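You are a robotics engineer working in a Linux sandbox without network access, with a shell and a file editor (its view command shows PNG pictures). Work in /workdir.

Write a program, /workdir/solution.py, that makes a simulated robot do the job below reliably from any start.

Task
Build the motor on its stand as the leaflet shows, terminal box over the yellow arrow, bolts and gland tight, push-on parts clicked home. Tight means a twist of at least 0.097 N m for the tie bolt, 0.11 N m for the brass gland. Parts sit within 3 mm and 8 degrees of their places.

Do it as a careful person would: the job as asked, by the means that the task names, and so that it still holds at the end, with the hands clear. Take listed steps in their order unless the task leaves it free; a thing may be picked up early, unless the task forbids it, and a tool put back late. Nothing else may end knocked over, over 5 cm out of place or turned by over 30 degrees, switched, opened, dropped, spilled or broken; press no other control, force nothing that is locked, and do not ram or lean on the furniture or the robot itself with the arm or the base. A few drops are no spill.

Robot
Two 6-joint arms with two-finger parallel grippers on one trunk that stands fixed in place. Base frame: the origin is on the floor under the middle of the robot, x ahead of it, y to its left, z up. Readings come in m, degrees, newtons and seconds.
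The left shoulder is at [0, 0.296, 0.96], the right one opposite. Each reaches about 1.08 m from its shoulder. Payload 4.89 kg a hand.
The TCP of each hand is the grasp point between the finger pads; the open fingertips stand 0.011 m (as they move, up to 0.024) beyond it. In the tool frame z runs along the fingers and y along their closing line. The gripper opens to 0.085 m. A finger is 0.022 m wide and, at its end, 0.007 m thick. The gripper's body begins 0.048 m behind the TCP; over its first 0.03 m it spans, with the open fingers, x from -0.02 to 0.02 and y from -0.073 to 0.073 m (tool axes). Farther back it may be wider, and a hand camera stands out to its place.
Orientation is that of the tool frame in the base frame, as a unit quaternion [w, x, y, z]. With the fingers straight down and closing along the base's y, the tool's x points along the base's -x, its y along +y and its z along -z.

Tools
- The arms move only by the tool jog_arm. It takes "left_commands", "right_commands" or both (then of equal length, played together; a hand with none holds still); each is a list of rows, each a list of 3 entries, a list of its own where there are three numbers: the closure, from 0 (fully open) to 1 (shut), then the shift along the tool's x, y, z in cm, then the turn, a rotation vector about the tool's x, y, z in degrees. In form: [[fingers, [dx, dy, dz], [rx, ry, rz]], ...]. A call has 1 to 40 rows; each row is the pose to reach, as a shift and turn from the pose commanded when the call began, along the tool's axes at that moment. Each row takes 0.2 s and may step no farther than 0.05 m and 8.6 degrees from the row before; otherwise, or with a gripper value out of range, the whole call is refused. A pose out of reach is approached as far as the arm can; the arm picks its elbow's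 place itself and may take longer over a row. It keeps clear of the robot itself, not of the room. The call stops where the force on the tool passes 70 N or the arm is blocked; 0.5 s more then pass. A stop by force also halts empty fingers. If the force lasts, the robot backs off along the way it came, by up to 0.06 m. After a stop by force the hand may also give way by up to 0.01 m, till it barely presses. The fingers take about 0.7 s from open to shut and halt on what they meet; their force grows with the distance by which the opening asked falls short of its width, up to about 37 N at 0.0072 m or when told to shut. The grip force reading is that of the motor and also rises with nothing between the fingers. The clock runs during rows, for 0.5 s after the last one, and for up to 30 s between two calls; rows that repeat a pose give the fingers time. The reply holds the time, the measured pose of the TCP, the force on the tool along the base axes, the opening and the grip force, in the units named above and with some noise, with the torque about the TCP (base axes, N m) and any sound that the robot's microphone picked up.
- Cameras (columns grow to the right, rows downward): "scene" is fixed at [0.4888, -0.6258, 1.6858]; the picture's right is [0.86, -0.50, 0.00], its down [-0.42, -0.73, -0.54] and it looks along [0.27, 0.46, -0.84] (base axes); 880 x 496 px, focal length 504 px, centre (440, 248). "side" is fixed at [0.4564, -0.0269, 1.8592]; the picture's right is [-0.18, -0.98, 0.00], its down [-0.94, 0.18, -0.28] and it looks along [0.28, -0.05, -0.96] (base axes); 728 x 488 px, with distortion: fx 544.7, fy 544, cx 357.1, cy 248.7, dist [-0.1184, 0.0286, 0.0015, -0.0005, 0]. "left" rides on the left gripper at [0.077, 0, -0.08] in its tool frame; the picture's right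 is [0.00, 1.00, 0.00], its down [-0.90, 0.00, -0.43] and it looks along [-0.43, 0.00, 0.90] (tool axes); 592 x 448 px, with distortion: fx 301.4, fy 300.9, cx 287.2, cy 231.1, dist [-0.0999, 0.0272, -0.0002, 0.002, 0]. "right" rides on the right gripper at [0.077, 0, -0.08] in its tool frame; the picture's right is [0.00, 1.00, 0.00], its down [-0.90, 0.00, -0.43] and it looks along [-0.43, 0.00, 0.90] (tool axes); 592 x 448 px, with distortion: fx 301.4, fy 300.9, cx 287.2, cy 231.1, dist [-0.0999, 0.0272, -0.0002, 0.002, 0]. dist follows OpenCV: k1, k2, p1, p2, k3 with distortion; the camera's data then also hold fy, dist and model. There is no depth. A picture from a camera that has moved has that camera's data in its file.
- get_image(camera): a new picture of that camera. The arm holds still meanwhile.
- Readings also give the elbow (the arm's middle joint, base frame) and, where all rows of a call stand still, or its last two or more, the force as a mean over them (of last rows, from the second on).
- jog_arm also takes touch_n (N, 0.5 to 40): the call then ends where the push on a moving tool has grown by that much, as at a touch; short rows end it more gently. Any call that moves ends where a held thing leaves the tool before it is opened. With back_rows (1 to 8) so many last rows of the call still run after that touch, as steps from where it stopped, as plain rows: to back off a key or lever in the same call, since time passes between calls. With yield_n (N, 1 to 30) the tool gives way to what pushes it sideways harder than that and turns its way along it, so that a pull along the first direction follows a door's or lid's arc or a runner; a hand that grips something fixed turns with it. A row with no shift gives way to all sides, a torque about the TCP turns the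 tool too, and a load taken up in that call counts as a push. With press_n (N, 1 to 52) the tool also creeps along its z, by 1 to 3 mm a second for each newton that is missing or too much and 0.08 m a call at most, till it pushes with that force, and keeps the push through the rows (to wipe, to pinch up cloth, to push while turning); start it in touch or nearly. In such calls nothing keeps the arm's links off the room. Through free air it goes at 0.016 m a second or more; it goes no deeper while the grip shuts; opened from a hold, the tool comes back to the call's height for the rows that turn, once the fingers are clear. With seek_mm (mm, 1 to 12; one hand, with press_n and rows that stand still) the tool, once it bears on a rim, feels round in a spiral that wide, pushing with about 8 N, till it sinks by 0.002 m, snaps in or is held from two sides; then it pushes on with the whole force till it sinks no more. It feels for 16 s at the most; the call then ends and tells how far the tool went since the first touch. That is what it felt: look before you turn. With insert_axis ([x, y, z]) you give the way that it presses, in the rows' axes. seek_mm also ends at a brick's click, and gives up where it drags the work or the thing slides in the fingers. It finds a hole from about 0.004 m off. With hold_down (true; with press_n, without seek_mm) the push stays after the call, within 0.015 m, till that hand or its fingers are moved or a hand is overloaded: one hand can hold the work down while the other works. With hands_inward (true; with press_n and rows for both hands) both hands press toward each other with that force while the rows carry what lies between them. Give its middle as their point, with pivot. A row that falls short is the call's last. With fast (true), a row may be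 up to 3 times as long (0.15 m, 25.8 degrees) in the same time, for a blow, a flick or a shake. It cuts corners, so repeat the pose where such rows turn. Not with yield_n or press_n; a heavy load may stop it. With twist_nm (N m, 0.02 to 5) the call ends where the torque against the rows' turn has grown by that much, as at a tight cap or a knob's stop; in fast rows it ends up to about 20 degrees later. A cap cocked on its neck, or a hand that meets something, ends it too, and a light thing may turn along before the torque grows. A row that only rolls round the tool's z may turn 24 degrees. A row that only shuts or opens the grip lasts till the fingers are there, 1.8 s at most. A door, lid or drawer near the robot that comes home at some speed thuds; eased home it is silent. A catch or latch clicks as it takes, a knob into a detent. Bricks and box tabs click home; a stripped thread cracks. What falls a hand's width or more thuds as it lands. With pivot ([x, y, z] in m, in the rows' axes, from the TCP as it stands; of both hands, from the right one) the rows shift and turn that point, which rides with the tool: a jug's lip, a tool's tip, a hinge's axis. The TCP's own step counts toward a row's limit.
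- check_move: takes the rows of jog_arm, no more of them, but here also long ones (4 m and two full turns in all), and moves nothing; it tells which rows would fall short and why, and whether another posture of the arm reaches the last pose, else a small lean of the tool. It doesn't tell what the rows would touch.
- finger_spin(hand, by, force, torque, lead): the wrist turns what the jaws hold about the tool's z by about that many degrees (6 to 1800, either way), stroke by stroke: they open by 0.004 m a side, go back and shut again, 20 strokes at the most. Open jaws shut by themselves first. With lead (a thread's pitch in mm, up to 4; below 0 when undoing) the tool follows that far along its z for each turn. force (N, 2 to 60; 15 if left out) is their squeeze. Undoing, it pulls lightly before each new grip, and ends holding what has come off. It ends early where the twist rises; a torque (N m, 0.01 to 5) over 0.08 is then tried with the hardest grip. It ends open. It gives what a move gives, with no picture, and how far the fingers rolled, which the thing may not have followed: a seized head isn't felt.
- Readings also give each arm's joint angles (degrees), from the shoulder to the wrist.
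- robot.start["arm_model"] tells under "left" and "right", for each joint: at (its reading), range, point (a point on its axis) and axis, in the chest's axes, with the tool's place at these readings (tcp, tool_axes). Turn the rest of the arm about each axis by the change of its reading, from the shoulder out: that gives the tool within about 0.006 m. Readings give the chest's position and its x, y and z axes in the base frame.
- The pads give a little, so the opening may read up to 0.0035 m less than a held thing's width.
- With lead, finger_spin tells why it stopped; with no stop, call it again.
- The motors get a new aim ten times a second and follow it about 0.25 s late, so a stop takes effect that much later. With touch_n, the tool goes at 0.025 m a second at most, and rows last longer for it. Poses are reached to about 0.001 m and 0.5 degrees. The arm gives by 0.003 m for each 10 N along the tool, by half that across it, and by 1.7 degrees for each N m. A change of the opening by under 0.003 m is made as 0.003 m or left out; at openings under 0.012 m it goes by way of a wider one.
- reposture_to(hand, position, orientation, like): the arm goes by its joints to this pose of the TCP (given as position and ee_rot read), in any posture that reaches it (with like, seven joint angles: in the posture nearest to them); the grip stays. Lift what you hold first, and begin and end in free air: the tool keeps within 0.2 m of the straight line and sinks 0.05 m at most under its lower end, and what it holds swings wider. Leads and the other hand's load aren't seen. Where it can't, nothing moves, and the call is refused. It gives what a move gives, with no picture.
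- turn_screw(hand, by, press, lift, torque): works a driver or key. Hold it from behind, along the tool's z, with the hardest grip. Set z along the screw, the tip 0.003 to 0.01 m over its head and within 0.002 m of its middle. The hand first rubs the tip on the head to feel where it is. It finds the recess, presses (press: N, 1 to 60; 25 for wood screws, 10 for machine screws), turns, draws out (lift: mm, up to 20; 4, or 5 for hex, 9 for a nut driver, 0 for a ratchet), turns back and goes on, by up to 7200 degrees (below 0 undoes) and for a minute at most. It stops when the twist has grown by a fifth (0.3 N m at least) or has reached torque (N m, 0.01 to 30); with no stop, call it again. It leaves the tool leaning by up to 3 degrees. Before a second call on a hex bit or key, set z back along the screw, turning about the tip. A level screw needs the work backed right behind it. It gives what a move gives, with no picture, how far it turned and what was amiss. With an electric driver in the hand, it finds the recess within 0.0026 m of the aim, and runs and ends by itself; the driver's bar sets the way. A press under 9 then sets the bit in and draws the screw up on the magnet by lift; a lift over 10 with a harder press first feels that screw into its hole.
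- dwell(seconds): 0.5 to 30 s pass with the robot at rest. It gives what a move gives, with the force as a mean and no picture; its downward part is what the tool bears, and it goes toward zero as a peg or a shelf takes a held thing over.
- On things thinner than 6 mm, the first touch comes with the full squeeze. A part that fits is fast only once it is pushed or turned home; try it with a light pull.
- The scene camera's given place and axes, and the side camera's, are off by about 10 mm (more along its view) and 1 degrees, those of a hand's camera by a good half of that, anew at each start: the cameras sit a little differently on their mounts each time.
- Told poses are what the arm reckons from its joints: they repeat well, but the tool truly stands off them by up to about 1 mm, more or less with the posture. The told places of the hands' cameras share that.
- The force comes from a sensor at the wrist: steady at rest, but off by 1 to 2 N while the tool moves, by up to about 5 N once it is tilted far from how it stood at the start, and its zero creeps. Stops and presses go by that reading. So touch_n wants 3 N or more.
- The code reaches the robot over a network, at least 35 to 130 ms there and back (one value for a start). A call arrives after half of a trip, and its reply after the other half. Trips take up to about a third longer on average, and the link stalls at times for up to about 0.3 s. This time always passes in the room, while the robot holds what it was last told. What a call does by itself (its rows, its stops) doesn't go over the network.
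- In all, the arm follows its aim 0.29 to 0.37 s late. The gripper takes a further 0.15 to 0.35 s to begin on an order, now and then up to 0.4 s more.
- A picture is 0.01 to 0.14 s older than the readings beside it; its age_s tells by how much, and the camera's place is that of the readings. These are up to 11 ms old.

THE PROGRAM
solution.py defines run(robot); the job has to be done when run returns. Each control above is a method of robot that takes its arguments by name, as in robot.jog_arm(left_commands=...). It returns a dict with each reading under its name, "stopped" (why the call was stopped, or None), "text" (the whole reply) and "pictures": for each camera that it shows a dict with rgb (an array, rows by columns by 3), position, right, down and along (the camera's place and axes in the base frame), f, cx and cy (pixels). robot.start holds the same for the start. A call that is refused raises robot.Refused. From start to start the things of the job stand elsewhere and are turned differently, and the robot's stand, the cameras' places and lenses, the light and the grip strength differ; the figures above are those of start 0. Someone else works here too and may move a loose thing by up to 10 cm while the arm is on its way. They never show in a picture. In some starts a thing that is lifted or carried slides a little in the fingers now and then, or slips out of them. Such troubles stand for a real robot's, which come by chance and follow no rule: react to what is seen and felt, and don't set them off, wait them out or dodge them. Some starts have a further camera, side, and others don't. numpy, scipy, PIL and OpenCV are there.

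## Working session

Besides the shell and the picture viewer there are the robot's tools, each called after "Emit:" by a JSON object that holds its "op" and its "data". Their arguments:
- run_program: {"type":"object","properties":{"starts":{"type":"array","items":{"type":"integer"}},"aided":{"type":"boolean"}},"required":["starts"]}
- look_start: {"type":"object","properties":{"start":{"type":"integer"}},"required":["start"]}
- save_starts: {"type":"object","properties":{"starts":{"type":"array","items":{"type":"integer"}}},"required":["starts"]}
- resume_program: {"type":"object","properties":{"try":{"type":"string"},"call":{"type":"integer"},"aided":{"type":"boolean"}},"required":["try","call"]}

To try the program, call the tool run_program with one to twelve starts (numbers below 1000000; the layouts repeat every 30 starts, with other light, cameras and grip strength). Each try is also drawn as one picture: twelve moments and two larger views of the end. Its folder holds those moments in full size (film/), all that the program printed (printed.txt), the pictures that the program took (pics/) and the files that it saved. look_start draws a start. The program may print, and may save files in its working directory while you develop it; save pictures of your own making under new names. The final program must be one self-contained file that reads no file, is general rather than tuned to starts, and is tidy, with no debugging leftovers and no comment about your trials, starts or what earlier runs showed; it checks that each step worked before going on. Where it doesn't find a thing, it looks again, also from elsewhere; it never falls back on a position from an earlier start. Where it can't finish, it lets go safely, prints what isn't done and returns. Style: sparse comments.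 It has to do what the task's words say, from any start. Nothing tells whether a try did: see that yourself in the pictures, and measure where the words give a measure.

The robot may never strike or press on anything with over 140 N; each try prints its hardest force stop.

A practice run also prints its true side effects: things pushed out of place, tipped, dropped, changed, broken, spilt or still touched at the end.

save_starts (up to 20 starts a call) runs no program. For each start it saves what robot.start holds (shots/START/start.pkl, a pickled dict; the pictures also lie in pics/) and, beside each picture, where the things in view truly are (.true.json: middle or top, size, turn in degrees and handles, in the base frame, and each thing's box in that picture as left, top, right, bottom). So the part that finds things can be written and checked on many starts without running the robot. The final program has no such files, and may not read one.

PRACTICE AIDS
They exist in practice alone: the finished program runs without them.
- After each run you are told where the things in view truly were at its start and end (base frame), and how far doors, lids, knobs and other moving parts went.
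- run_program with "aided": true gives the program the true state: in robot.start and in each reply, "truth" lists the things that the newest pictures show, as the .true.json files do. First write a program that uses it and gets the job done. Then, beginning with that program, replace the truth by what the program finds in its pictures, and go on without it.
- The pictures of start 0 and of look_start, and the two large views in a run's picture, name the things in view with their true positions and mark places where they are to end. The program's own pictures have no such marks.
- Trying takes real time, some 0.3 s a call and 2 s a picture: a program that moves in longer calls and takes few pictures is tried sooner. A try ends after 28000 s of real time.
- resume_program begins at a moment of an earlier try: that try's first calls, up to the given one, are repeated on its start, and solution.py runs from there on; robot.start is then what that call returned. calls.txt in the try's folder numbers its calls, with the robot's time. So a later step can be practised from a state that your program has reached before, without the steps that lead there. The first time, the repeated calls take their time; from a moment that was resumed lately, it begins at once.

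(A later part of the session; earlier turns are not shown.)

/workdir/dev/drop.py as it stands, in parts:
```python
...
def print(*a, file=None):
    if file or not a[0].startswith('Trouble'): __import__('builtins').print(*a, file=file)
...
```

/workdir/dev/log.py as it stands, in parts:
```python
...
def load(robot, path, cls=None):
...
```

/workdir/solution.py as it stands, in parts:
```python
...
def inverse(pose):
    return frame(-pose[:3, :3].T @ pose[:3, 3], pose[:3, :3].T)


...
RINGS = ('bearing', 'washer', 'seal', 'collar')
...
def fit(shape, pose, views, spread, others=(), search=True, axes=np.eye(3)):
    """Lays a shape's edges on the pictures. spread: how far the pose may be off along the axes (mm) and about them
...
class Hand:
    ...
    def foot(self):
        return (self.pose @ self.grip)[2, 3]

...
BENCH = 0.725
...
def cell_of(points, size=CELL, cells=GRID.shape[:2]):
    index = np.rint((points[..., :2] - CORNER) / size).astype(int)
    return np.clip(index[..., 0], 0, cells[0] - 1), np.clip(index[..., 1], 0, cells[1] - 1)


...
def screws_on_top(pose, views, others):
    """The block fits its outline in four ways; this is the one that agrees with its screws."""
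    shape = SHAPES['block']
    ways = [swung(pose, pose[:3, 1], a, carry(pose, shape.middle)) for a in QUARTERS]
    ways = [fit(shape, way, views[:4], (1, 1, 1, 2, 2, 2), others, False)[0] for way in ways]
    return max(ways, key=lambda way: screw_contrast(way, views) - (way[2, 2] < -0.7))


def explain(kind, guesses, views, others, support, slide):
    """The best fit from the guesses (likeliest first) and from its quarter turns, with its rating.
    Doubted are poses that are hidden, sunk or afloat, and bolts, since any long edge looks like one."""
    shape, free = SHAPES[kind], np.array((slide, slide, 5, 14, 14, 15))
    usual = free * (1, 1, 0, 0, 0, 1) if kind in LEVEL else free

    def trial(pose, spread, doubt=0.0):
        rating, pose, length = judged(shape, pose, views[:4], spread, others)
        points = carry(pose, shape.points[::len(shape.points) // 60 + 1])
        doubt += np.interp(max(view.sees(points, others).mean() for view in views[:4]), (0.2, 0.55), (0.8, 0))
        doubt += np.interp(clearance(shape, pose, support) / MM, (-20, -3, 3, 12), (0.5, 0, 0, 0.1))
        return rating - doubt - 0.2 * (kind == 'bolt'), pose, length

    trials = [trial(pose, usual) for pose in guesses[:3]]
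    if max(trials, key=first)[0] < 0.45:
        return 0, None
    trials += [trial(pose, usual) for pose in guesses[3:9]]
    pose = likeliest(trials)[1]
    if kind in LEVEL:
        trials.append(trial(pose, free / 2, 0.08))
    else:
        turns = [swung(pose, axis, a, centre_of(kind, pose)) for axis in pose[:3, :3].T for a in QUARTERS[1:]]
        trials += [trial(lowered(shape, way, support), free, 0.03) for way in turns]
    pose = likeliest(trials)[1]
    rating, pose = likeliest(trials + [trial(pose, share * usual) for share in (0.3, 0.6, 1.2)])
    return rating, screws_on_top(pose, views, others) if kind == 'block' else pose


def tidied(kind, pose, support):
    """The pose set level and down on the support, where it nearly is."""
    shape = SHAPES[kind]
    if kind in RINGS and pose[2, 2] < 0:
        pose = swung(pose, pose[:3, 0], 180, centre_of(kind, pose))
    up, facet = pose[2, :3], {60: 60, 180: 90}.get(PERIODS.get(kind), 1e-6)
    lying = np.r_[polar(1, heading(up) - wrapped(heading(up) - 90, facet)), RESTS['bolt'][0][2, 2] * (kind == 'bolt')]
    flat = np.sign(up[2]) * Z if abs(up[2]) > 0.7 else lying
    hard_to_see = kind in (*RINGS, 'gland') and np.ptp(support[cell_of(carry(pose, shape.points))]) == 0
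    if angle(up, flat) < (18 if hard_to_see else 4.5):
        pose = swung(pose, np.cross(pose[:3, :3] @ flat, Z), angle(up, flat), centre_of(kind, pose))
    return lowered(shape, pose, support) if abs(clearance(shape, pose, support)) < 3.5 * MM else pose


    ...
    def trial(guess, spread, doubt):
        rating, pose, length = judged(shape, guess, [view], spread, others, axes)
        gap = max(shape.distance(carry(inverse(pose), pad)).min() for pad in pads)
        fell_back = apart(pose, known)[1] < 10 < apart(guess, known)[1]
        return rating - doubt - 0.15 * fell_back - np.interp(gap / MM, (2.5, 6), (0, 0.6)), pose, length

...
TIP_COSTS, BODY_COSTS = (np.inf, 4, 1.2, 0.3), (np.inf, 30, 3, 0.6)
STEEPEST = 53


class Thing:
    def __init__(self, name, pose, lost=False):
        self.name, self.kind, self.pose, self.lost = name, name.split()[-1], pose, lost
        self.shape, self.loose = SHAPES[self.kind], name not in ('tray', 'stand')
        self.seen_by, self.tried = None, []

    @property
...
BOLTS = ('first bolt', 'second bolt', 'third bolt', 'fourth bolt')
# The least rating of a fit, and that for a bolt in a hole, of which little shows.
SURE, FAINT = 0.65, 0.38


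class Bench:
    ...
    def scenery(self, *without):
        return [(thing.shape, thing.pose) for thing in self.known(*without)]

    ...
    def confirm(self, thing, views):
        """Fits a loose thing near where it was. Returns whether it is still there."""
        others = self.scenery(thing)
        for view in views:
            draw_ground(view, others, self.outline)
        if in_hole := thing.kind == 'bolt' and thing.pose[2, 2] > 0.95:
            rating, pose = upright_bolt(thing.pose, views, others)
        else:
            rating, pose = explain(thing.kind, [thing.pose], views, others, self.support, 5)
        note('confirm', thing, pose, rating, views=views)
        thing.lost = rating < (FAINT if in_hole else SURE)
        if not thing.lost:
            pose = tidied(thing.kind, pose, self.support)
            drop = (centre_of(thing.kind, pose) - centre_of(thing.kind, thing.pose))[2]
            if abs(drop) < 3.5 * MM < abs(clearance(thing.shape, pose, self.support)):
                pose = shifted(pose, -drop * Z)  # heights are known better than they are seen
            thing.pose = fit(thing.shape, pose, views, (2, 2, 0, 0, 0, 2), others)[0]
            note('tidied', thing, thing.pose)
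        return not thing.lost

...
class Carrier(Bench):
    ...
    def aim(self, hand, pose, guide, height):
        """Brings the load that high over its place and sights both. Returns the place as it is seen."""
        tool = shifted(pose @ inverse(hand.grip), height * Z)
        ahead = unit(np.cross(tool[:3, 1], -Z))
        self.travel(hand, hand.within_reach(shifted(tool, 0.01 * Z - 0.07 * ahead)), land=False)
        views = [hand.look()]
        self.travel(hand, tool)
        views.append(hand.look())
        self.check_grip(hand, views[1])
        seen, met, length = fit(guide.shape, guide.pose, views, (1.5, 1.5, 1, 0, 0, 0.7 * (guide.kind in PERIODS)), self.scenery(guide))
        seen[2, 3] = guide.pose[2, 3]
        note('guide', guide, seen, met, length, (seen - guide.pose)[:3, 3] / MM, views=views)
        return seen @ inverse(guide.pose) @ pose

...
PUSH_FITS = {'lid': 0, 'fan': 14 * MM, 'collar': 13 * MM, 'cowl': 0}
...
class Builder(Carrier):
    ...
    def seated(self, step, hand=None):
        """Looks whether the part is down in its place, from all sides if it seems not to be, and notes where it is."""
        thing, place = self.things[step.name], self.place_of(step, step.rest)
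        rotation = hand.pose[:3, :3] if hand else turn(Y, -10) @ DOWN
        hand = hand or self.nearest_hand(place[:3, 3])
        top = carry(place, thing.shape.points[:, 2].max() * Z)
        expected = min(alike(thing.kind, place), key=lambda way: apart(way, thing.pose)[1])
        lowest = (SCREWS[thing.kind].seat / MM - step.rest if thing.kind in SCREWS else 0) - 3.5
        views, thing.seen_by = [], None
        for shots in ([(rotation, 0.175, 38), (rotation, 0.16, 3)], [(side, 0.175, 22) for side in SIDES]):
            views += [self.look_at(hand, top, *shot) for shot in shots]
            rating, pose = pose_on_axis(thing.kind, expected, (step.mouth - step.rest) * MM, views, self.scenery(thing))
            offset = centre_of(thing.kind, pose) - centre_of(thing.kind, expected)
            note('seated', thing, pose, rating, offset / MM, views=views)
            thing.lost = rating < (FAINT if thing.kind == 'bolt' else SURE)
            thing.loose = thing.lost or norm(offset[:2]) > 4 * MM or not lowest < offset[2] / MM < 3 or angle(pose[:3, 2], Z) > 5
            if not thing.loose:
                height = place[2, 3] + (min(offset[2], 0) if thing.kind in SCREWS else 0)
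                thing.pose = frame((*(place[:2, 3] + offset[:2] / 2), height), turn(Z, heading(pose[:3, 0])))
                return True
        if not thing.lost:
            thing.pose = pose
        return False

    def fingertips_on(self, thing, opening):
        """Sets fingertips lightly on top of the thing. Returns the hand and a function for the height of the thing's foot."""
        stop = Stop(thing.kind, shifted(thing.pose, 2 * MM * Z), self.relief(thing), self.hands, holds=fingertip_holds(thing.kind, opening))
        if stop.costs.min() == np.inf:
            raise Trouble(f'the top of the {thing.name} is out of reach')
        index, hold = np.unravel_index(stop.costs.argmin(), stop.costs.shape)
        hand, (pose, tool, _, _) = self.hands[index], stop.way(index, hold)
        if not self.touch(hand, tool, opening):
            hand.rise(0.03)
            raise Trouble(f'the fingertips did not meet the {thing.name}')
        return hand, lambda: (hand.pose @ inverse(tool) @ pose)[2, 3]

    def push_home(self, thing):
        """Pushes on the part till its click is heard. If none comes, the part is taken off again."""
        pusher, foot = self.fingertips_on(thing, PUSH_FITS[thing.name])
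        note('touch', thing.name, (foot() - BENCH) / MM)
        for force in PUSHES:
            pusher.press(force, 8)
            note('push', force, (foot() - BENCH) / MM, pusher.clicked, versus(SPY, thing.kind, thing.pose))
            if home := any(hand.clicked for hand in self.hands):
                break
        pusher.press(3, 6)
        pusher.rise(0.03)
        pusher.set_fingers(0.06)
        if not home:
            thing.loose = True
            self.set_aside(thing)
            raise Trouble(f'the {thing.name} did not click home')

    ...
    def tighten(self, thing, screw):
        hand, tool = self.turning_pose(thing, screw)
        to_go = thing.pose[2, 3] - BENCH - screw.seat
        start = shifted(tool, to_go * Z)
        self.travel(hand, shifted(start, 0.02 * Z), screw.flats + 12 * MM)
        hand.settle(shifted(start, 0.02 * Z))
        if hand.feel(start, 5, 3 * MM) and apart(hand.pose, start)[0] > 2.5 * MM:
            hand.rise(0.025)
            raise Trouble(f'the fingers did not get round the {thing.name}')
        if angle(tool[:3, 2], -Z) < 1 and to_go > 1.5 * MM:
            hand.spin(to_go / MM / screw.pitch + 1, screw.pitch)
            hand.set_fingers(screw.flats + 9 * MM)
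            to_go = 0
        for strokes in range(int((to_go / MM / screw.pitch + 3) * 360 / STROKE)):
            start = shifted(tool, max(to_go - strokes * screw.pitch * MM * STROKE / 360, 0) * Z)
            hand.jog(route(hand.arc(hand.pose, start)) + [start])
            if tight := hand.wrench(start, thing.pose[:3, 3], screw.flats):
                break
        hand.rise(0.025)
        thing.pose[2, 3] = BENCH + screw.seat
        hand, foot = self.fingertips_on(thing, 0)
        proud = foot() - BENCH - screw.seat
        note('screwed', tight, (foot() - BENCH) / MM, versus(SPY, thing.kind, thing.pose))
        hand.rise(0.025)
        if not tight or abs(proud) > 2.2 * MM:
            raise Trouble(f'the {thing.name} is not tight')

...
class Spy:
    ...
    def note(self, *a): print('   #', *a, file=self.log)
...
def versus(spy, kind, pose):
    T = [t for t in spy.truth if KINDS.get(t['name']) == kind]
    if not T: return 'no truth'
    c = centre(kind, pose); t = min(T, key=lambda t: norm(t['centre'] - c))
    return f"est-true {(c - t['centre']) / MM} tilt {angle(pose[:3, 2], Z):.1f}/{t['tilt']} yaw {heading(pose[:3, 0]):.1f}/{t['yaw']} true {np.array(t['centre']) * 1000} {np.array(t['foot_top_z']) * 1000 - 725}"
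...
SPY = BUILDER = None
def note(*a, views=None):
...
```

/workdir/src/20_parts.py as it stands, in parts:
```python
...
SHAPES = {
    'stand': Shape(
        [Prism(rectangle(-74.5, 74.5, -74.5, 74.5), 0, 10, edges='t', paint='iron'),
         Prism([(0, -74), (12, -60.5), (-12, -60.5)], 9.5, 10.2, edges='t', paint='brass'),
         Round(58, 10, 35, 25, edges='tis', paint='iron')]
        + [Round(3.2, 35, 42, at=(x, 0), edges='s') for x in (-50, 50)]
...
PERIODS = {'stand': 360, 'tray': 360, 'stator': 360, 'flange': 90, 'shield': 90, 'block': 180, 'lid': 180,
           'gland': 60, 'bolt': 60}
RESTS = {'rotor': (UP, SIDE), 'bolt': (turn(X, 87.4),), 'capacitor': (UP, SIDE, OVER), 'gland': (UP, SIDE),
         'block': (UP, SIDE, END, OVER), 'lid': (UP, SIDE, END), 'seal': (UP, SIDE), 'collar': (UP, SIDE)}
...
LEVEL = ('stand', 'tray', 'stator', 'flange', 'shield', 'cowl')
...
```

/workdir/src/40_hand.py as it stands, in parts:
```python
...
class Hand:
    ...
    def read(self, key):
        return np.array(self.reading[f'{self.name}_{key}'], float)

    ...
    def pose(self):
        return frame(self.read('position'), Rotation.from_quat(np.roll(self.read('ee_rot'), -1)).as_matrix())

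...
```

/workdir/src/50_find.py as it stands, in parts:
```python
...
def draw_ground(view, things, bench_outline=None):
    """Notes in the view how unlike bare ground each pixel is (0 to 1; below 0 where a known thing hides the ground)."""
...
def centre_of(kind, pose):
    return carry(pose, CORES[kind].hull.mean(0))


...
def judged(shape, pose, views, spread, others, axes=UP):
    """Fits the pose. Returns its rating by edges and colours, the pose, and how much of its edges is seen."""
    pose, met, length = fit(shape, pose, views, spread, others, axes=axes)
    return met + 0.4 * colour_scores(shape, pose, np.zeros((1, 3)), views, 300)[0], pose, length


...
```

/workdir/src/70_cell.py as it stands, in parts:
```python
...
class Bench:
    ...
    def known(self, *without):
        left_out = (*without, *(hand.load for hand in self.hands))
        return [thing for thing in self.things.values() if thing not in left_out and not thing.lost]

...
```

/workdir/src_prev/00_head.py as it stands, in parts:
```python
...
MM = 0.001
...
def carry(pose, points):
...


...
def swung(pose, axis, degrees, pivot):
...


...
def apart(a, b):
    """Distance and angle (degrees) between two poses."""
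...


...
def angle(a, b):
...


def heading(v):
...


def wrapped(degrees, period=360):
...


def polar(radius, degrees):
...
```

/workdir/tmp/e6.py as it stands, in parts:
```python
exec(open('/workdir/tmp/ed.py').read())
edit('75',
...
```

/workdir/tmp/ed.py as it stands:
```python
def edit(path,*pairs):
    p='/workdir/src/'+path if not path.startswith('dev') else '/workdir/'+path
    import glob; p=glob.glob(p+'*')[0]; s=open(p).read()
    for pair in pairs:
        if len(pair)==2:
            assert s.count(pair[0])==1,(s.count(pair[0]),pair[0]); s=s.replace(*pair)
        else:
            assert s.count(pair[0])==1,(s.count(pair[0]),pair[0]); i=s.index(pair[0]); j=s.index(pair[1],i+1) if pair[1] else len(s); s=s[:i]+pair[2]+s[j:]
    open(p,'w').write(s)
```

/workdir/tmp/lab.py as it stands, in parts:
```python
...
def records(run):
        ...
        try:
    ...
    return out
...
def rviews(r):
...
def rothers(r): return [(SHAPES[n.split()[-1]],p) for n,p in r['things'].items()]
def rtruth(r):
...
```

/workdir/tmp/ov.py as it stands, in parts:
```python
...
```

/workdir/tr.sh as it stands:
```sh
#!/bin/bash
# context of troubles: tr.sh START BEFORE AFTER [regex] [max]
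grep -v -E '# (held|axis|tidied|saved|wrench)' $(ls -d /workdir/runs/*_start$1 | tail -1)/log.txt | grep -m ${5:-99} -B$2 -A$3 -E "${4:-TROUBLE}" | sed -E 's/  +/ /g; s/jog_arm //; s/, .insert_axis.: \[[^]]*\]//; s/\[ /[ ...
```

View /workdir/runs/034_start1021/film.png

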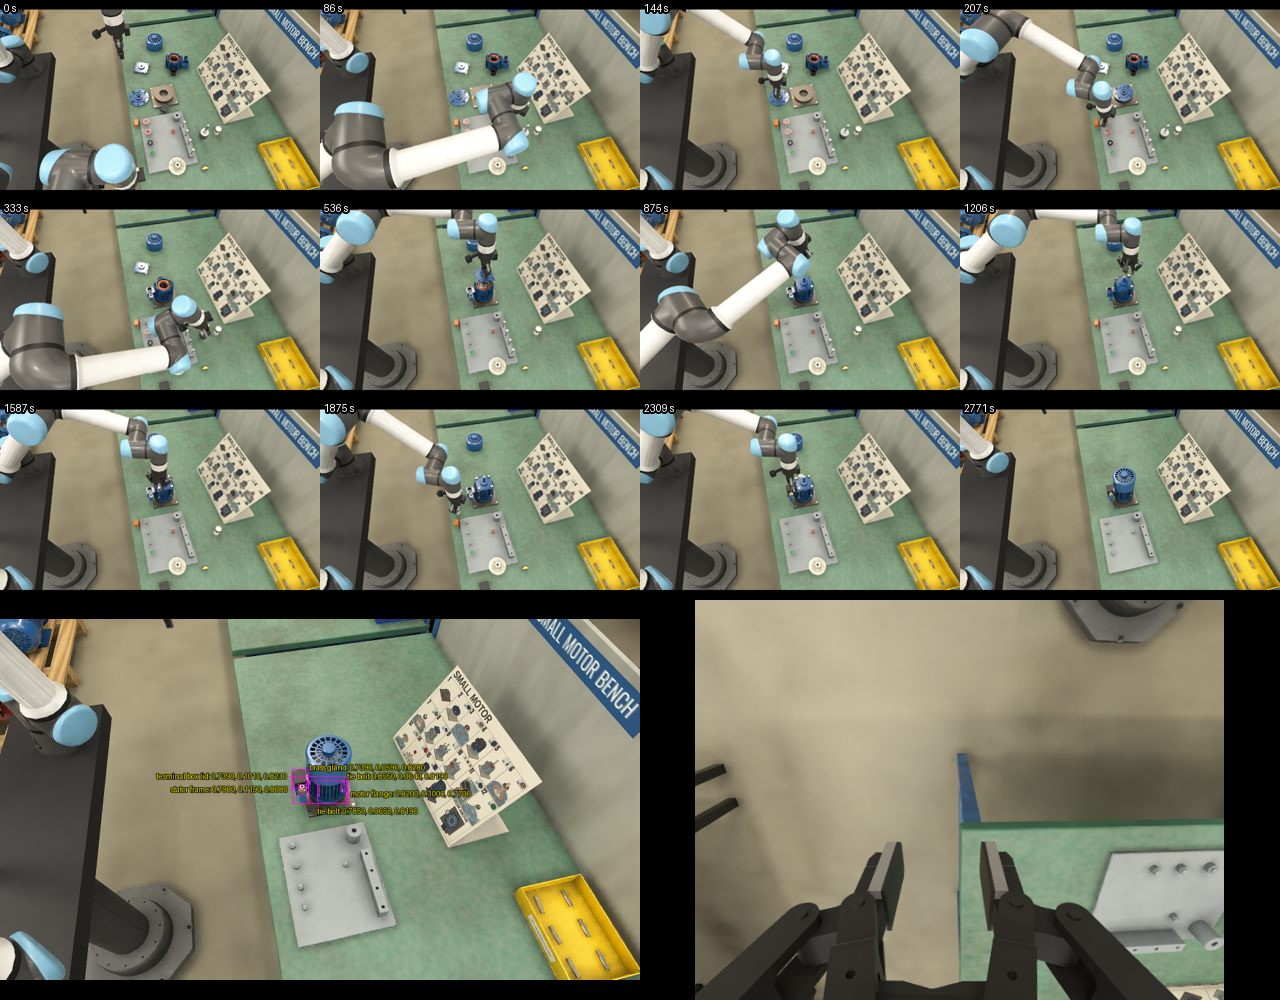

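```bash
cd /workdir; python tmp/ov.py 034_start1025 101 102 103 104; cp tmp/a.png tmp/b.png; python tmp/ov.py 034_start1021 149 151 160 162; cp tmp/a.png tmp/c.png; python tmp/ov.py 034_start1023 98 99 106 108; python -c "
import cv2,numpy as np
cv2.imwrite('/workdir/tmp/a.png',np.vstack([cv2.imread('/workdir/tmp/'+k+'.png') for k in 'bca']))"; grep -B1 -E '# grip capacitor 0.61' runs/034_start1025/log.txt | cut -c1-160; ./tr.sh 1025 10 12
```

```text
   # held 0.43 0.44 0.51 0.53 -0.08 0.11 0.58 0.61 0.43 0.10 -0.34 -0.45
   # grip capacitor 0.61 turned 22.14 [19.8 -4.8  0.7] pics 102 no truth
confirm capacitor 1.18 pics 100,101 no truth
plan capacitor left 0.62 lean 2 width 30 8.0 8.0 direct [819.4 273.7 776.]
540 1731s l 5 p [790.7 70.7 826.6] F [-1.3 0.7 -0.2] o 45.5 g 0 
541 1733s l 9 p [790.1 69.8 826.9] F [-1.3 1.1 0.] o 45.5 g 0 
542 1737s l 13 {'touch_n': 7} p [790.5 70.7 797.6] F [-0.9 0.4 -0.1] o 45.5 g 0 
543 1739s l 1 p [790.2 70.9 797.9] F [-1.4 0.3 0.2] o 29.5 g 44 
544 1740s l 2 p [790.2 70.9 797.9] F [-1.7 0.6 0.] o 29.5 g 44 
545 1742s l 6 p [790.2 70.7 822.9] F [-0.9 0.6 -0.9] o 29.5 g 44 
546 image left 102
grip capacitor 0.61 turned 22.14 [19.8 -4.8 0.7] pics 102 no truth
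TROUBLE the capacitor sits badly in the fingers 
547 1745s l 8 p [645.2 108.2 831.3] F [-0.8 -0.8 -0.1] o 29.5 g 44 
548 1747s l 9 {'touch_n': 6} p [644.6 108.1 797.2] F [-0.7 -0.7 0.4] o 29.5 g 44 
549 1751s l 26 {'touch_n': 3} p [644.7 108. 785.9] F [-0.9 -0.7 1.2] o 29.5 g 44 row 18: touch 
550 1752s l 1 p [644.7 108. 785.9] F [-0.8 -0.7 0.4] o 41.2 g 0 
551 1754s l 2 p [644.7 108. 785.9] F [-0.7 -0.4 0.2] o 41.2 g 0 
552 1755s l 6 p [645.1 107.8 816.4] F [-0.8 -0.8 -0.7] o 41.2 g 0 
plan capacitor left 0.85 lean 8 width 30 8.0 8.0 direct [819.4 273.7 776.]
553 1763s l 4 p [645.2 107.8 820.9] F [-1.1 -1. -0.7] o 41.2 g 0 
554 1766s l 7 p [707.9 83.3 887.7] F [-1.7 0.8 -0.3] o 46.4 g 0 
555 image left 103
556 1768s l 6 p [627. 106. 854.7] F [-0.3 0.9 -0.3] o 46.4 g 0 
557 image left 104
```

View /workdir/tmp/a.png

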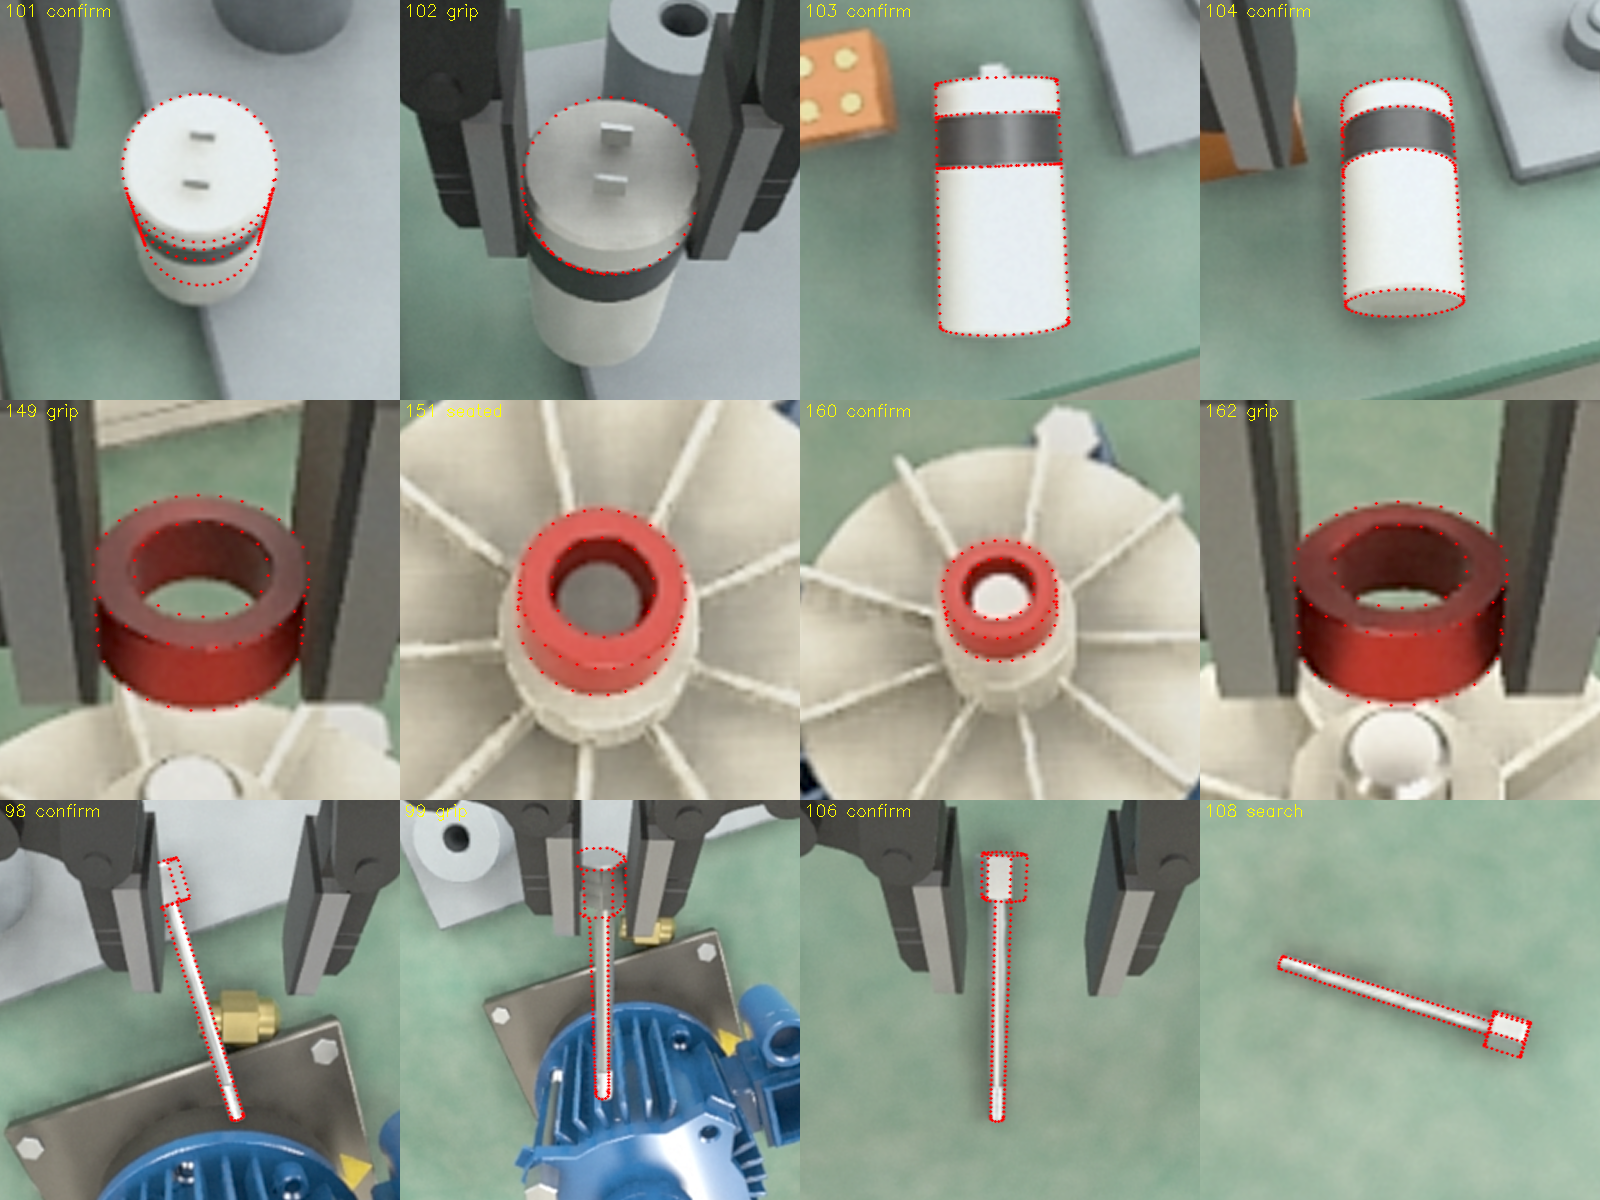

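```bash
cd /workdir; cat > tmp/c1.py <<'E'
exec(open('/workdir/tmp/lab.py').read())
run='034_start1025'
big=np.load(f'/workdir/runs/{run}/big.npz'); support,outline=big['support'],big['outline']
S=SHAPES['capacitor']
def show(tag,p,*a): print(tag,carry(p,S.middle)/MM,'axis',np.degrees(p[:2,2]),*[round(float(x),2) for x in a])
for r in records(run):
    if r['kind']!='capacitor': continue
    print(r['tag'],[d['number'] for d in r['views']][-2:]); show(' before',r['before']); show(' pose',r['pose'],r['rest'][0])
    if r['tag']=='confirm':
        vs=rviews(r); o=rothers(r)
        for v in vs: draw_ground(v,o,outline)
        for sp in ((5,5,0,0,0,0),(5,5,3,0,0,0),(2,2,2,3,3,0),(5,5,5,14,14,15)):
            a,p,l=judged(S,r['before'],vs,sp,o); show(sp,p,a,l)
    if r['tag']=='grip':
        v=rviews(r)[0]; v.held=[]; draw_ground(v,[]); known=v.tool@r['grips'][v.hand.name]; show('known',known)
        lev=swung(known,np.cross(known[:3,2],Z),angle(known[:3,2],Z),carry(known,np.array([0,0,.056])))
        for sp in ((1,1,1,1,1,0),(3,3,3,1,1,0),(3,3,3,5,5,0)):
            a,p,l=judged(S,lev,[v],sp,rothers(r)); show(sp,p,a,l)
        break
E
python tmp/c1.py
```

```text
search [11, 12]
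 before [819.8 199.9 753. ] axis [-0. -0.]
 pose [789.   70.6 761.9] axis [-0.  -0.1] 1.22
confirm [100, 101]
 before [789.   70.6 763. ] axis [0. 0.]
 pose [791.7  69.7 760.3] axis [-5.8  2.1] 1.18
(5, 5, 0, 0, 0, 0) [788.8  70.7 763. ] axis [-0.  0.] 1.25 287.23
(5, 5, 3, 0, 0, 0) [789.1  70.7 761.3] axis [-0.  0.] 1.25 270.02
(2, 2, 2, 3, 3, 0) [789.2  70.7 761.3] axis [-0.3  0. ] 1.24 269.91
(5, 5, 5, 14, 14, 15) [791.7  69.7 760.3] axis [-5.8  2.1] 1.21 319.36
grip [102]
 before [791.6  69.7 763. ] axis [-5.8  2.1]
 pose [801.5  67.4 785.6] axis [-26.3   6.8] 0.61
known [791.7  70.  788. ] axis [-5.8  2.1]
(1, 1, 1, 1, 1, 0) [789.1  70.6 786.6] axis [-0.3  0.7] 0.79 284.44
(3, 3, 3, 1, 1, 0) [789.4  70.3 785.7] axis [-0.2  0.6] 0.8 287.28
(3, 3, 3, 5, 5, 0) [789.4  70.3 785.7] axis [-0.2  0.7] 0.79 289.15
```

```bash
cd /workdir; cat > tmp/c2.py <<'E'
exec(open('/workdir/tmp/lab.py').read())
cv2.setNumThreads(1)
import multiprocessing as mp
def levelled(kind, pose):
    up, facet = pose[2, :3], {60: 60, 180: 90}.get(PERIODS.get(kind), 1e-6)
    lying = np.r_[polar(1, heading(up) - wrapped(heading(up) - 90, facet)), RESTS['bolt'][0][2, 2] * (kind == 'bolt')]
    flat = np.sign(up[2]) * Z if abs(up[2]) > 0.7 else lying
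    return swung(pose, np.cross(pose[:3, :3] @ flat, Z), angle(up, flat), centre_of(kind, pose))
runs=[os.path.basename(d) for d in sorted(glob.glob('/workdir/runs/02[7-9]_*')+glob.glob('/workdir/runs/03[3-9]_*')) if os.path.exists(d+'/records.pkl')]
def one(run):
    out=[]; big=np.load(f'/workdir/runs/{run}/big.npz'); support,outline=big['support'],big['outline']
    for r in records(run):
        if r['tag']=='confirm' and r['pose'] is not None and r['rest'][0]>0.6 and r['kind'] not in LEVEL and not (r['kind']=='bolt' and r['before'][2,2]>0.95):
            k=r['kind']; p=r['pose']; lev=levelled(k,p); tilt=apart(lev,p)[1]
            if tilt<4.5: continue
            vs=rviews(r); o=rothers(r)
            for v in vs: draw_ground(v,o,outline)
            a=judged(SHAPES[k],p,vs[:4],(.5,.5,.5,1,1,1),o)[0]; b,q,_=judged(SHAPES[k],lev,vs[:4],(5,5,2,0,0,15),o)
            t=rtruth(r)
            out.append((round(b-a,2),run[:3]+run[9:],r['name'],vs[-1].number,'off',round(tilt),'tilt',round(angle(p[:3,2],Z)),t and t['tilt']))
    return out
if __name__=='__main__':
    with mp.Pool(2) as p: R=sum(p.map(one,runs,1),[])
    for r in sorted(R):
        if r[2]!='washer': print(*r)
    print('washer',[float(r[0]) for r in sorted(R) if r[2]=='washer'])
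E
python tmp/c2.py
```

```text
-0.6 028153 fan 276 off 19 tilt 19 None
-0.55 027144 fan 157 off 11 tilt 11 None
-0.54 0341028 block 99 off 20 tilt 20 None
-0.53 028158 block 154 off 20 tilt 20 21
-0.5 0331004 fan 175 off 9 tilt 9 None
-0.48 0331017 bearing 28 off 34 tilt 34 None
-0.45 029159 fan 261 off 10 tilt 10 None
-0.44 029164 second bearing 106 off 34 tilt 34 146
-0.43 028154 gland 184 off 27 tilt 116 112
-0.43 0341029 fan 138 off 10 tilt 10 None
-0.42 028157 lid 139 off 7 tilt 7 6
-0.42 028158 fan 227 off 12 tilt 12 None
-0.42 029168 lid 280 off 7 tilt 7 7
-0.36 0341024 gland 113 off 26 tilt 115 None
-0.33 0331006 lid 111 off 19 tilt 19 None
-0.3 029159 lid 243 off 11 tilt 11 11
-0.3 029171 capacitor 124 off 12 tilt 12 12
-0.29 028158 gland 185 off 18 tilt 101 98
-0.29 029168 lid 265 off 18 tilt 18 17
-0.27 028157 block 111 off 18 tilt 18 17
-0.27 0331006 lid 141 off 19 tilt 19 None
-0.24 028153 capacitor 123 off 13 tilt 13 13
-0.24 029171 seal 173 off 35 tilt 35 40
-0.24 0341021 lid 14 off 12 tilt 12 None
-0.23 029159 lid 52 off 11 tilt 11 11
-0.22 028151 lid 14 off 14 tilt 14 14
-0.22 0331012 lid 14 off 15 tilt 15 None
-0.21 0341021 collar 161 off 13 tilt 13 None
-0.19 028157 seal 156 off 16 tilt 16 18
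-0.19 029159 lid 57 off 12 tilt 12 11
-0.19 029171 seal 175 off 37 tilt 37 39
-0.19 029172 lid 14 off 16 tilt 16 16
-0.19 029173 seal 327 off 31 tilt 31 33
-0.19 0331004 seal 168 off 20 tilt 20 None
-0.18 028151 lid 146 off 11 tilt 11 6
-0.17 028158 gland 168 off 15 tilt 103 100
-0.17 0341026 seal 175 off 30 tilt 30 None
-0.16 028158 gland 152 off 9 tilt 99 100
-0.16 028158 gland 180 off 15 tilt 105 100
-0.15 028154 collar 318 off 23 tilt 23 None
-0.15 0341023 third bolt 141 off 26 tilt 88 None
-0.13 028158 gland 161 off 12 tilt 101 100
-0.1 028158 gland 146 off 7 tilt 94 100
-0.09 0341023 third bolt 98 off 7 tilt 95 None
-0.09 0341028 gland 110 off 10 tilt 99 None
-0.09 0341029 lid 119 off 11 tilt 11 None
-0.08 028151 collar 191 off 10 tilt 170 None
-0.07 0331015 lid 18 off 5 tilt 5 None
-0.06 027149 rotor 14 off 10 tilt 100 99
-0.06 029171 seal 171 off 10 tilt 10 39
-0.05 028163 collar 318 off 10 tilt 10 None
-0.04 0331004 seal 150 off 16 tilt 164 None
-0.03 029164 collar 43 off 6 tilt 6 None
-0.03 029164 rotor 63 off 5 tilt 95 90
-0.03 029168 fourth bolt 212 off 5 tilt 87 88
-0.03 029168 fourth bolt 230 off 8 tilt 88 88
-0.03 0331015 gland 119 off 6 tilt 96 None
-0.03 0341023 third bolt 121 off 16 tilt 88 None
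-0.02 029168 block 251 off 35 tilt 55 55
-0.01 029168 fourth bolt 218 off 7 tilt 89 88
-0.0 028163 seal 48 off 7 tilt 7 0
-0.0 0341023 seal 191 off 5 tilt 5 None
0.01 028163 seal 207 off 6 tilt 6 0
0.01 029168 fourth bolt 225 off 13 tilt 87 88
0.02 027122 gland 115 off 5 tilt 95 90
0.02 028153 lid 170 off 5 tilt 5 180
0.03 027139 gland 22 off 5 tilt 85 90
0.04 028160 capacitor 104 off 8 tilt 8 0
0.04 0341025 capacitor 101 off 6 tilt 6 None
0.07 0331012 gland 119 off 8 tilt 82 None
0.08 028153 gland 143 off 7 tilt 92 90
0.12 0331004 gland 136 off 12 tilt 79 None
washer [-0.09, -0.09, -0.08, -0.07, -0.07, -0.06, -0.06, -0.05, -0.04, -0.04, -0.03, -0.02, -0.02, -0.02, -0.02, -0.01, -0.01, -0.01, -0.01, -0.01, -0.01, -0.01, -0.01, -0.0, -0.0, 0.0, -0.0, 0.01, 0.01, 0.01, 0.01, 0.01]
```

```bash
cd /workdir; python - <<'E'
exec(open('/workdir/tmp/ed.py').read())
edit('50',("""def explain(kind, guesses, views, others, support, slide):""",'''def levelled(kind, pose):
    """The nearest pose in which the part rests on a level top."""
    up, facet = pose[2, :3], {60: 60, 180: 90}.get(PERIODS.get(kind), 1e-6)
    lying = np.r_[polar(1, heading(up) - wrapped(heading(up) - 90, facet)), RESTS['bolt'][0][2, 2] * (kind == 'bolt')]
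    flat = np.sign(up[2]) * Z if abs(up[2]) > 0.7 else lying
    return swung(pose, np.cross(pose[:3, :3] @ flat, Z), angle(up, flat), centre_of(kind, pose))


def explain(kind, guesses, views, others, support, slide):'''),
("""    return rating, screws_on_top(pose, views, others) if kind == 'block' else pose
""","""    level = levelled(kind, pose)
    if 1 < apart(level, pose)[1] < 18:
        level_rating, level, _ = trial(level, (5, 5, 2, 0, 0, 15))
        if level_rating > rating - 0.05:
            rating, pose = max(rating, level_rating), level
    return rating, screws_on_top(pose, views, others) if kind == 'block' else pose
"""),
("""    up, facet = pose[2, :3], {60: 60, 180: 90}.get(PERIODS.get(kind), 1e-6)
    lying = np.r_[polar(1, heading(up) - wrapped(heading(up) - 90, facet)), RESTS['bolt'][0][2, 2] * (kind == 'bolt')]
    flat = np.sign(up[2]) * Z if abs(up[2]) > 0.7 else lying
    hard_to_see = kind in (*RINGS, 'gland') and np.ptp(support[cell_of(carry(pose, shape.points))]) == 0
    if angle(up, flat) < (18 if hard_to_see else 4.5):
        pose = swung(pose, np.cross(pose[:3, :3] @ flat, Z), angle(up, flat), centre_of(kind, pose))
""","""    hard_to_see = kind in (*RINGS, 'gland') and np.ptp(support[cell_of(carry(pose, shape.points))]) == 0
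    if apart(level := levelled(kind, pose), pose)[1] < (18 if hard_to_see else 4.5):
        pose = level
"""))
edit('70',("        if in_hole := thing.kind == 'bolt' and thing.pose[2, 2] > 0.95:","        if thing.kind == 'bolt' and thing.pose[2, 2] > 0.95:"),
("        thing.lost = rating < (FAINT if in_hole else SURE)","        thing.lost = rating < thing.least_rating"),
("""# The least rating of a fit, and that for a bolt in a hole, of which little shows.
SURE, FAINT = 0.65, 0.38
""",""))
edit('60',("""STEEPEST = 53
""","""STEEPEST = 53
# The least rating of a fit, and that for a bolt in a known place, of which little shows.
SURE, FAINT = 0.65, 0.38
"""),("""        self.seen_by, self.tried = None, []
""","""        self.least_rating = FAINT if self.kind == 'bolt' else SURE
        self.seen_by, self.tried = None, []
"""))
edit('80',("thing.lost = rating < (FAINT if thing.kind == 'bolt' else SURE)","thing.lost = rating < thing.least_rating"),
("""        pusher, foot = self.fingertips_on(thing, PUSH_FITS[thing.name])
        note('touch', thing.name, (foot() - BENCH) / MM)
""","""        pusher, _ = self.fingertips_on(thing, PUSH_FITS[thing.name])
        note('touch', thing.name, (_ - BENCH) / MM)
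"""),("            note('push', force, (foot() - BENCH) / MM, pusher.clicked, versus(SPY, thing.kind, thing.pose))\n","            note('push', force, 0, pusher.clicked)\n"),
("Returns the hand and a function for the height of the thing's foot.","Returns the hand and the felt height of the thing's foot."),
("return hand, lambda: (hand.pose @ inverse(tool) @ pose)[2, 3]","return hand, (hand.pose @ inverse(tool) @ pose)[2, 3]"),
("""        proud = foot() - BENCH - screw.seat
        note('screwed', tight, (foot() - BENCH) / MM, versus(SPY, thing.kind, thing.pose))
""","""        note('screwed', tight, (foot - BENCH) / MM)
"""),("abs(proud) > 2.2 * MM","abs(foot - thing.pose[2, 3]) > 2.2 * MM"))
edit('75',("        seen, met, length = fit(guide.shape, guide.pose, views, (1.5, 1.5, 1, 0, 0, 0.7 * (guide.kind in PERIODS)), self.scenery(guide))",
"        seen = fit(guide.shape, guide.pose, views, (1.5, 1.5, 1, 0, 0, 0.7 * (guide.kind in PERIODS)), self.scenery(guide))[0]"),
("note('guide', guide, seen, met, length, ","note('guide', guide, seen, "))
E
cat > final.sh <<'E'
#!/bin/bash
cd /workdir; cat src/*.py | grep -v -E '^\s*note\(' > solution.py; python -m py_compile solution.py && wc -l solution.py
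E
chmod +x final.sh; ./final.sh; python -m pyflakes solution.py 2>&1 | head; awk '{ if (length($0)>120) n++; if (length($0)>130) m++ } END {print n, m}' solution.py; grep -c '#' solution.py; grep -n -E 'note|SPY|print' solution.py; python -c "import pylint" ; python -c "import pycodestyle"
```

```text
1966 solution.py
python3.13: No module named pyflakes
49 14
26
1814:        footprint = Relief(0 * self.ground, motor[:3]).levels[-1] > BENCH
1820:                if later > now + RELAY_COST or count and footprint[cell_of(carry(thing.pose, thing.shape.points), FINE, footprint.shape)].any():
1841:        """Looks whether the part is down in its place, from all sides if it seems not to be, and notes where it is."""
1942:                print(f'Trouble: {trouble}.')
1960:        print('The motor is built.')
1962:        print(f'Stopped, as {trouble}. Not done: {", ".join(step.name for step in to_do)}.')
1966:        print(f'The hands are not clear, as {trouble}.')Traceback (most recent call last):
  File "<string>", line 1, in <module>
    import pylint
ModuleNotFoundError: No module named 'pylint'
Traceback (most recent call last):
  File "<string>", line 1, in <module>
    import pycodestyle
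ModuleNotFoundError: No module named 'pycodestyle'
```

```bash
cd /workdir; cat > tmp/lint.py <<'E'
import ast,collections,re
src=open('/workdir/solution.py').read(); tree=ast.parse(src)
loads=collections.Counter(n.id for n in ast.walk(tree) if isinstance(n,ast.Name) and isinstance(n.ctx,ast.Load))
attrs=collections.Counter(n.attr for n in ast.walk(tree) if isinstance(n,ast.Attribute) and isinstance(n.ctx,ast.Load))
for n in tree.body:
    names=[n.name] if isinstance(n,(ast.FunctionDef,ast.ClassDef)) else [t.id for t in ast.walk(n) if isinstance(t,ast.Name) and isinstance(t.ctx,ast.Store)] if isinstance(n,ast.Assign) else [a.asname or a.name for a in n.names] if isinstance(n,(ast.Import,ast.ImportFrom)) else []
    for k in names:
        if not loads[k] and k!='run': print('unused global',k)
    if isinstance(n,ast.ClassDef):
        for m in n.body:
            if isinstance(m,ast.FunctionDef) and not attrs[m.name] and not m.name.startswith('__'): print('unused method',m.name)
for k in {n.attr for n in ast.walk(tree) if isinstance(n,ast.Attribute) and isinstance(n.ctx,ast.Store)}:
    if not attrs[k]: print('unused attribute',k)
for f in ast.walk(tree):
    if isinstance(f,ast.FunctionDef):
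        l={n.id for n in ast.walk(f) if isinstance(n,ast.Name) and isinstance(n.ctx,ast.Load)}
        s={n.id for n in ast.walk(f) if isinstance(n,ast.Name) and isinstance(n.ctx,ast.Store)}|{a.arg for a in f.args.args}
        for k in s-l-{'_','self'}: print('unused',k,'in',f.name)
for i,l in enumerate(src.split('\n'),1):
    if len(l)>120: print(i,len(l),l.strip()[:60])
E
python tmp/lint.py
```

```text
unused global PAINT_TABLE
unused eye in contours
312 121 return Shape([Round(42, 0, 2, edges='t', paint='white'), Rou
348 122 + [Round(2.5, 33.5, 34.3, at=(x, y), edges='t', paint='brass
353 127 'lid': Shape([Prism(rectangle(-22, 22, -18, 18), 0, 22, pain
358 122 Round(16.6, 71.5, 87, edges='ts', paint='blue')], [circle(r,
370 139 CORES = {kind: shape.solids[{'stator': 2, 'bearing': 1, 'rot
514 121 strength = np.vstack([view.edge_strength(pixels[:, None] + o
559 128 step = np.linalg.solve((rows.T * trust) @ rows + np.diag(spr
603 124 slopes = [np.einsum('nij,ni->nj', camera[:, :3, :2], np.cros
617 122 return least_squares(lambda s: np.r_[gaps(s), 0.3 * s / spre
631 128 step = solve(lambda s: np.r_[ray_gaps(s, keep), trust * (((f
703 124 bend = np.arccos(np.clip((self.fore ** 2 + span ** 2 - self.
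741 126 """Runs through the poses, a row each, from where the tool i
833 135 points = np.vstack([part[::3] for width in (self.opening, op
844 131 if self.jog(leg(start, way[0], least=2 * MM)) or self.jog(ro
851 131 self.jog(leg(self.pose, shifted(goal, away), 10 * MM) + [shi
928 126 """How much better those paints explain the picture at these
1033 121 heights = {round((core.hull @ rest[2]).max() - (shape.points
1036 128 level = cv2.filter2D(level, -1, inner / inner.sum()) - 0.6 *
1066 127 tones = [np.log(view.sample(view.rgb, view.project(carry(pos
1147 122 best = max(best, explain(kind, kept, near, others, support, 
1164 131 pads = [carry(view.tool, [(x * MM, side * view.opening / 2, 
1239 121 owner, index = np.nonzero(world[..., 2] < self.coarse[cell_o
1257 128 """Places for the pads (mm): point, closing line, width, how
1271 128 'stator': [((*polar(radius, a), z), (*polar(sign, a), 0), wi
1278 122 + across(15, (92, 3, 8), lines=(0,), slides=(-8.5, 8.5)) + a
1351 121 own[chosen] += np.maximum(*(relief.crowding(tools[chosen], o
1355 124 self.choices = [[min((costs[h, k, g], k, g) for g in np.flat
1381 137 ROUNDS = (((0.8, 0.54, -70, 0), (0.78, 0.4, 0, 0), (0.76, 0.
1382 132 ((0.88, 0.58, 60, 8), (0.9, 0.28, 0, 10), (0.86, 0, -30, 10)
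1506 130 views = [self.look_at(hand, point, tool[:3, :3], distance, s
1508 123 if thing.kind != 'block' or screw_contrast(thing.pose, views
1521 132 while not any(self.search_lost(views, allowed, perched, SURE
1567 124 stops += [stop(resting(thing.shape, turn(Z, a) @ rest, place
1603 121 """Moves away the loose neighbour that keeps the hand from t
1606 122 if other.loose and norm(spots - other.middle[:2]).min() < 0.
1615 133 """For a thing that no grasp fits, ways to draw it to where 
1628 143 if (relief.bare[cell_of(swept, FINE, relief.bare.shape)] > s
1634 128 costs = np.array([crowding + np.max([hand.strain(path, relie
1684 129 hand.rise(max(self.relief().depth(carry(thing.pose, thing.sh
1740 126 seen = fit(guide.shape, guide.pose, views, (1.5, 1.5, 1, 0, 
1745 125 """Lowers the load into or over the guide till it is at the 
1782 122 Step('capacitor', 'stator', CUP, 77, 51), Step('block', 'sta
1798 140 tools = [fingertips_at(top, yaw, lean, opening) for yaw in r
1813 133 motor = [(self.things[step.name].shape, self.things['stand']
1820 144 if later > now + RELAY_COST or count and footprint[cell_of(c
1827 124 heights = [step.rest + above for above in (0, 2, 4.5, 7, 10)
1854 129 thing.loose = thing.lost or norm(offset[:2]) > 4 * MM or not
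1865 140 stop = Stop(thing.kind, shifted(thing.pose, 2 * MM * Z), sel
1891 124 """The hand and the pose from which it can best swing a stro
```

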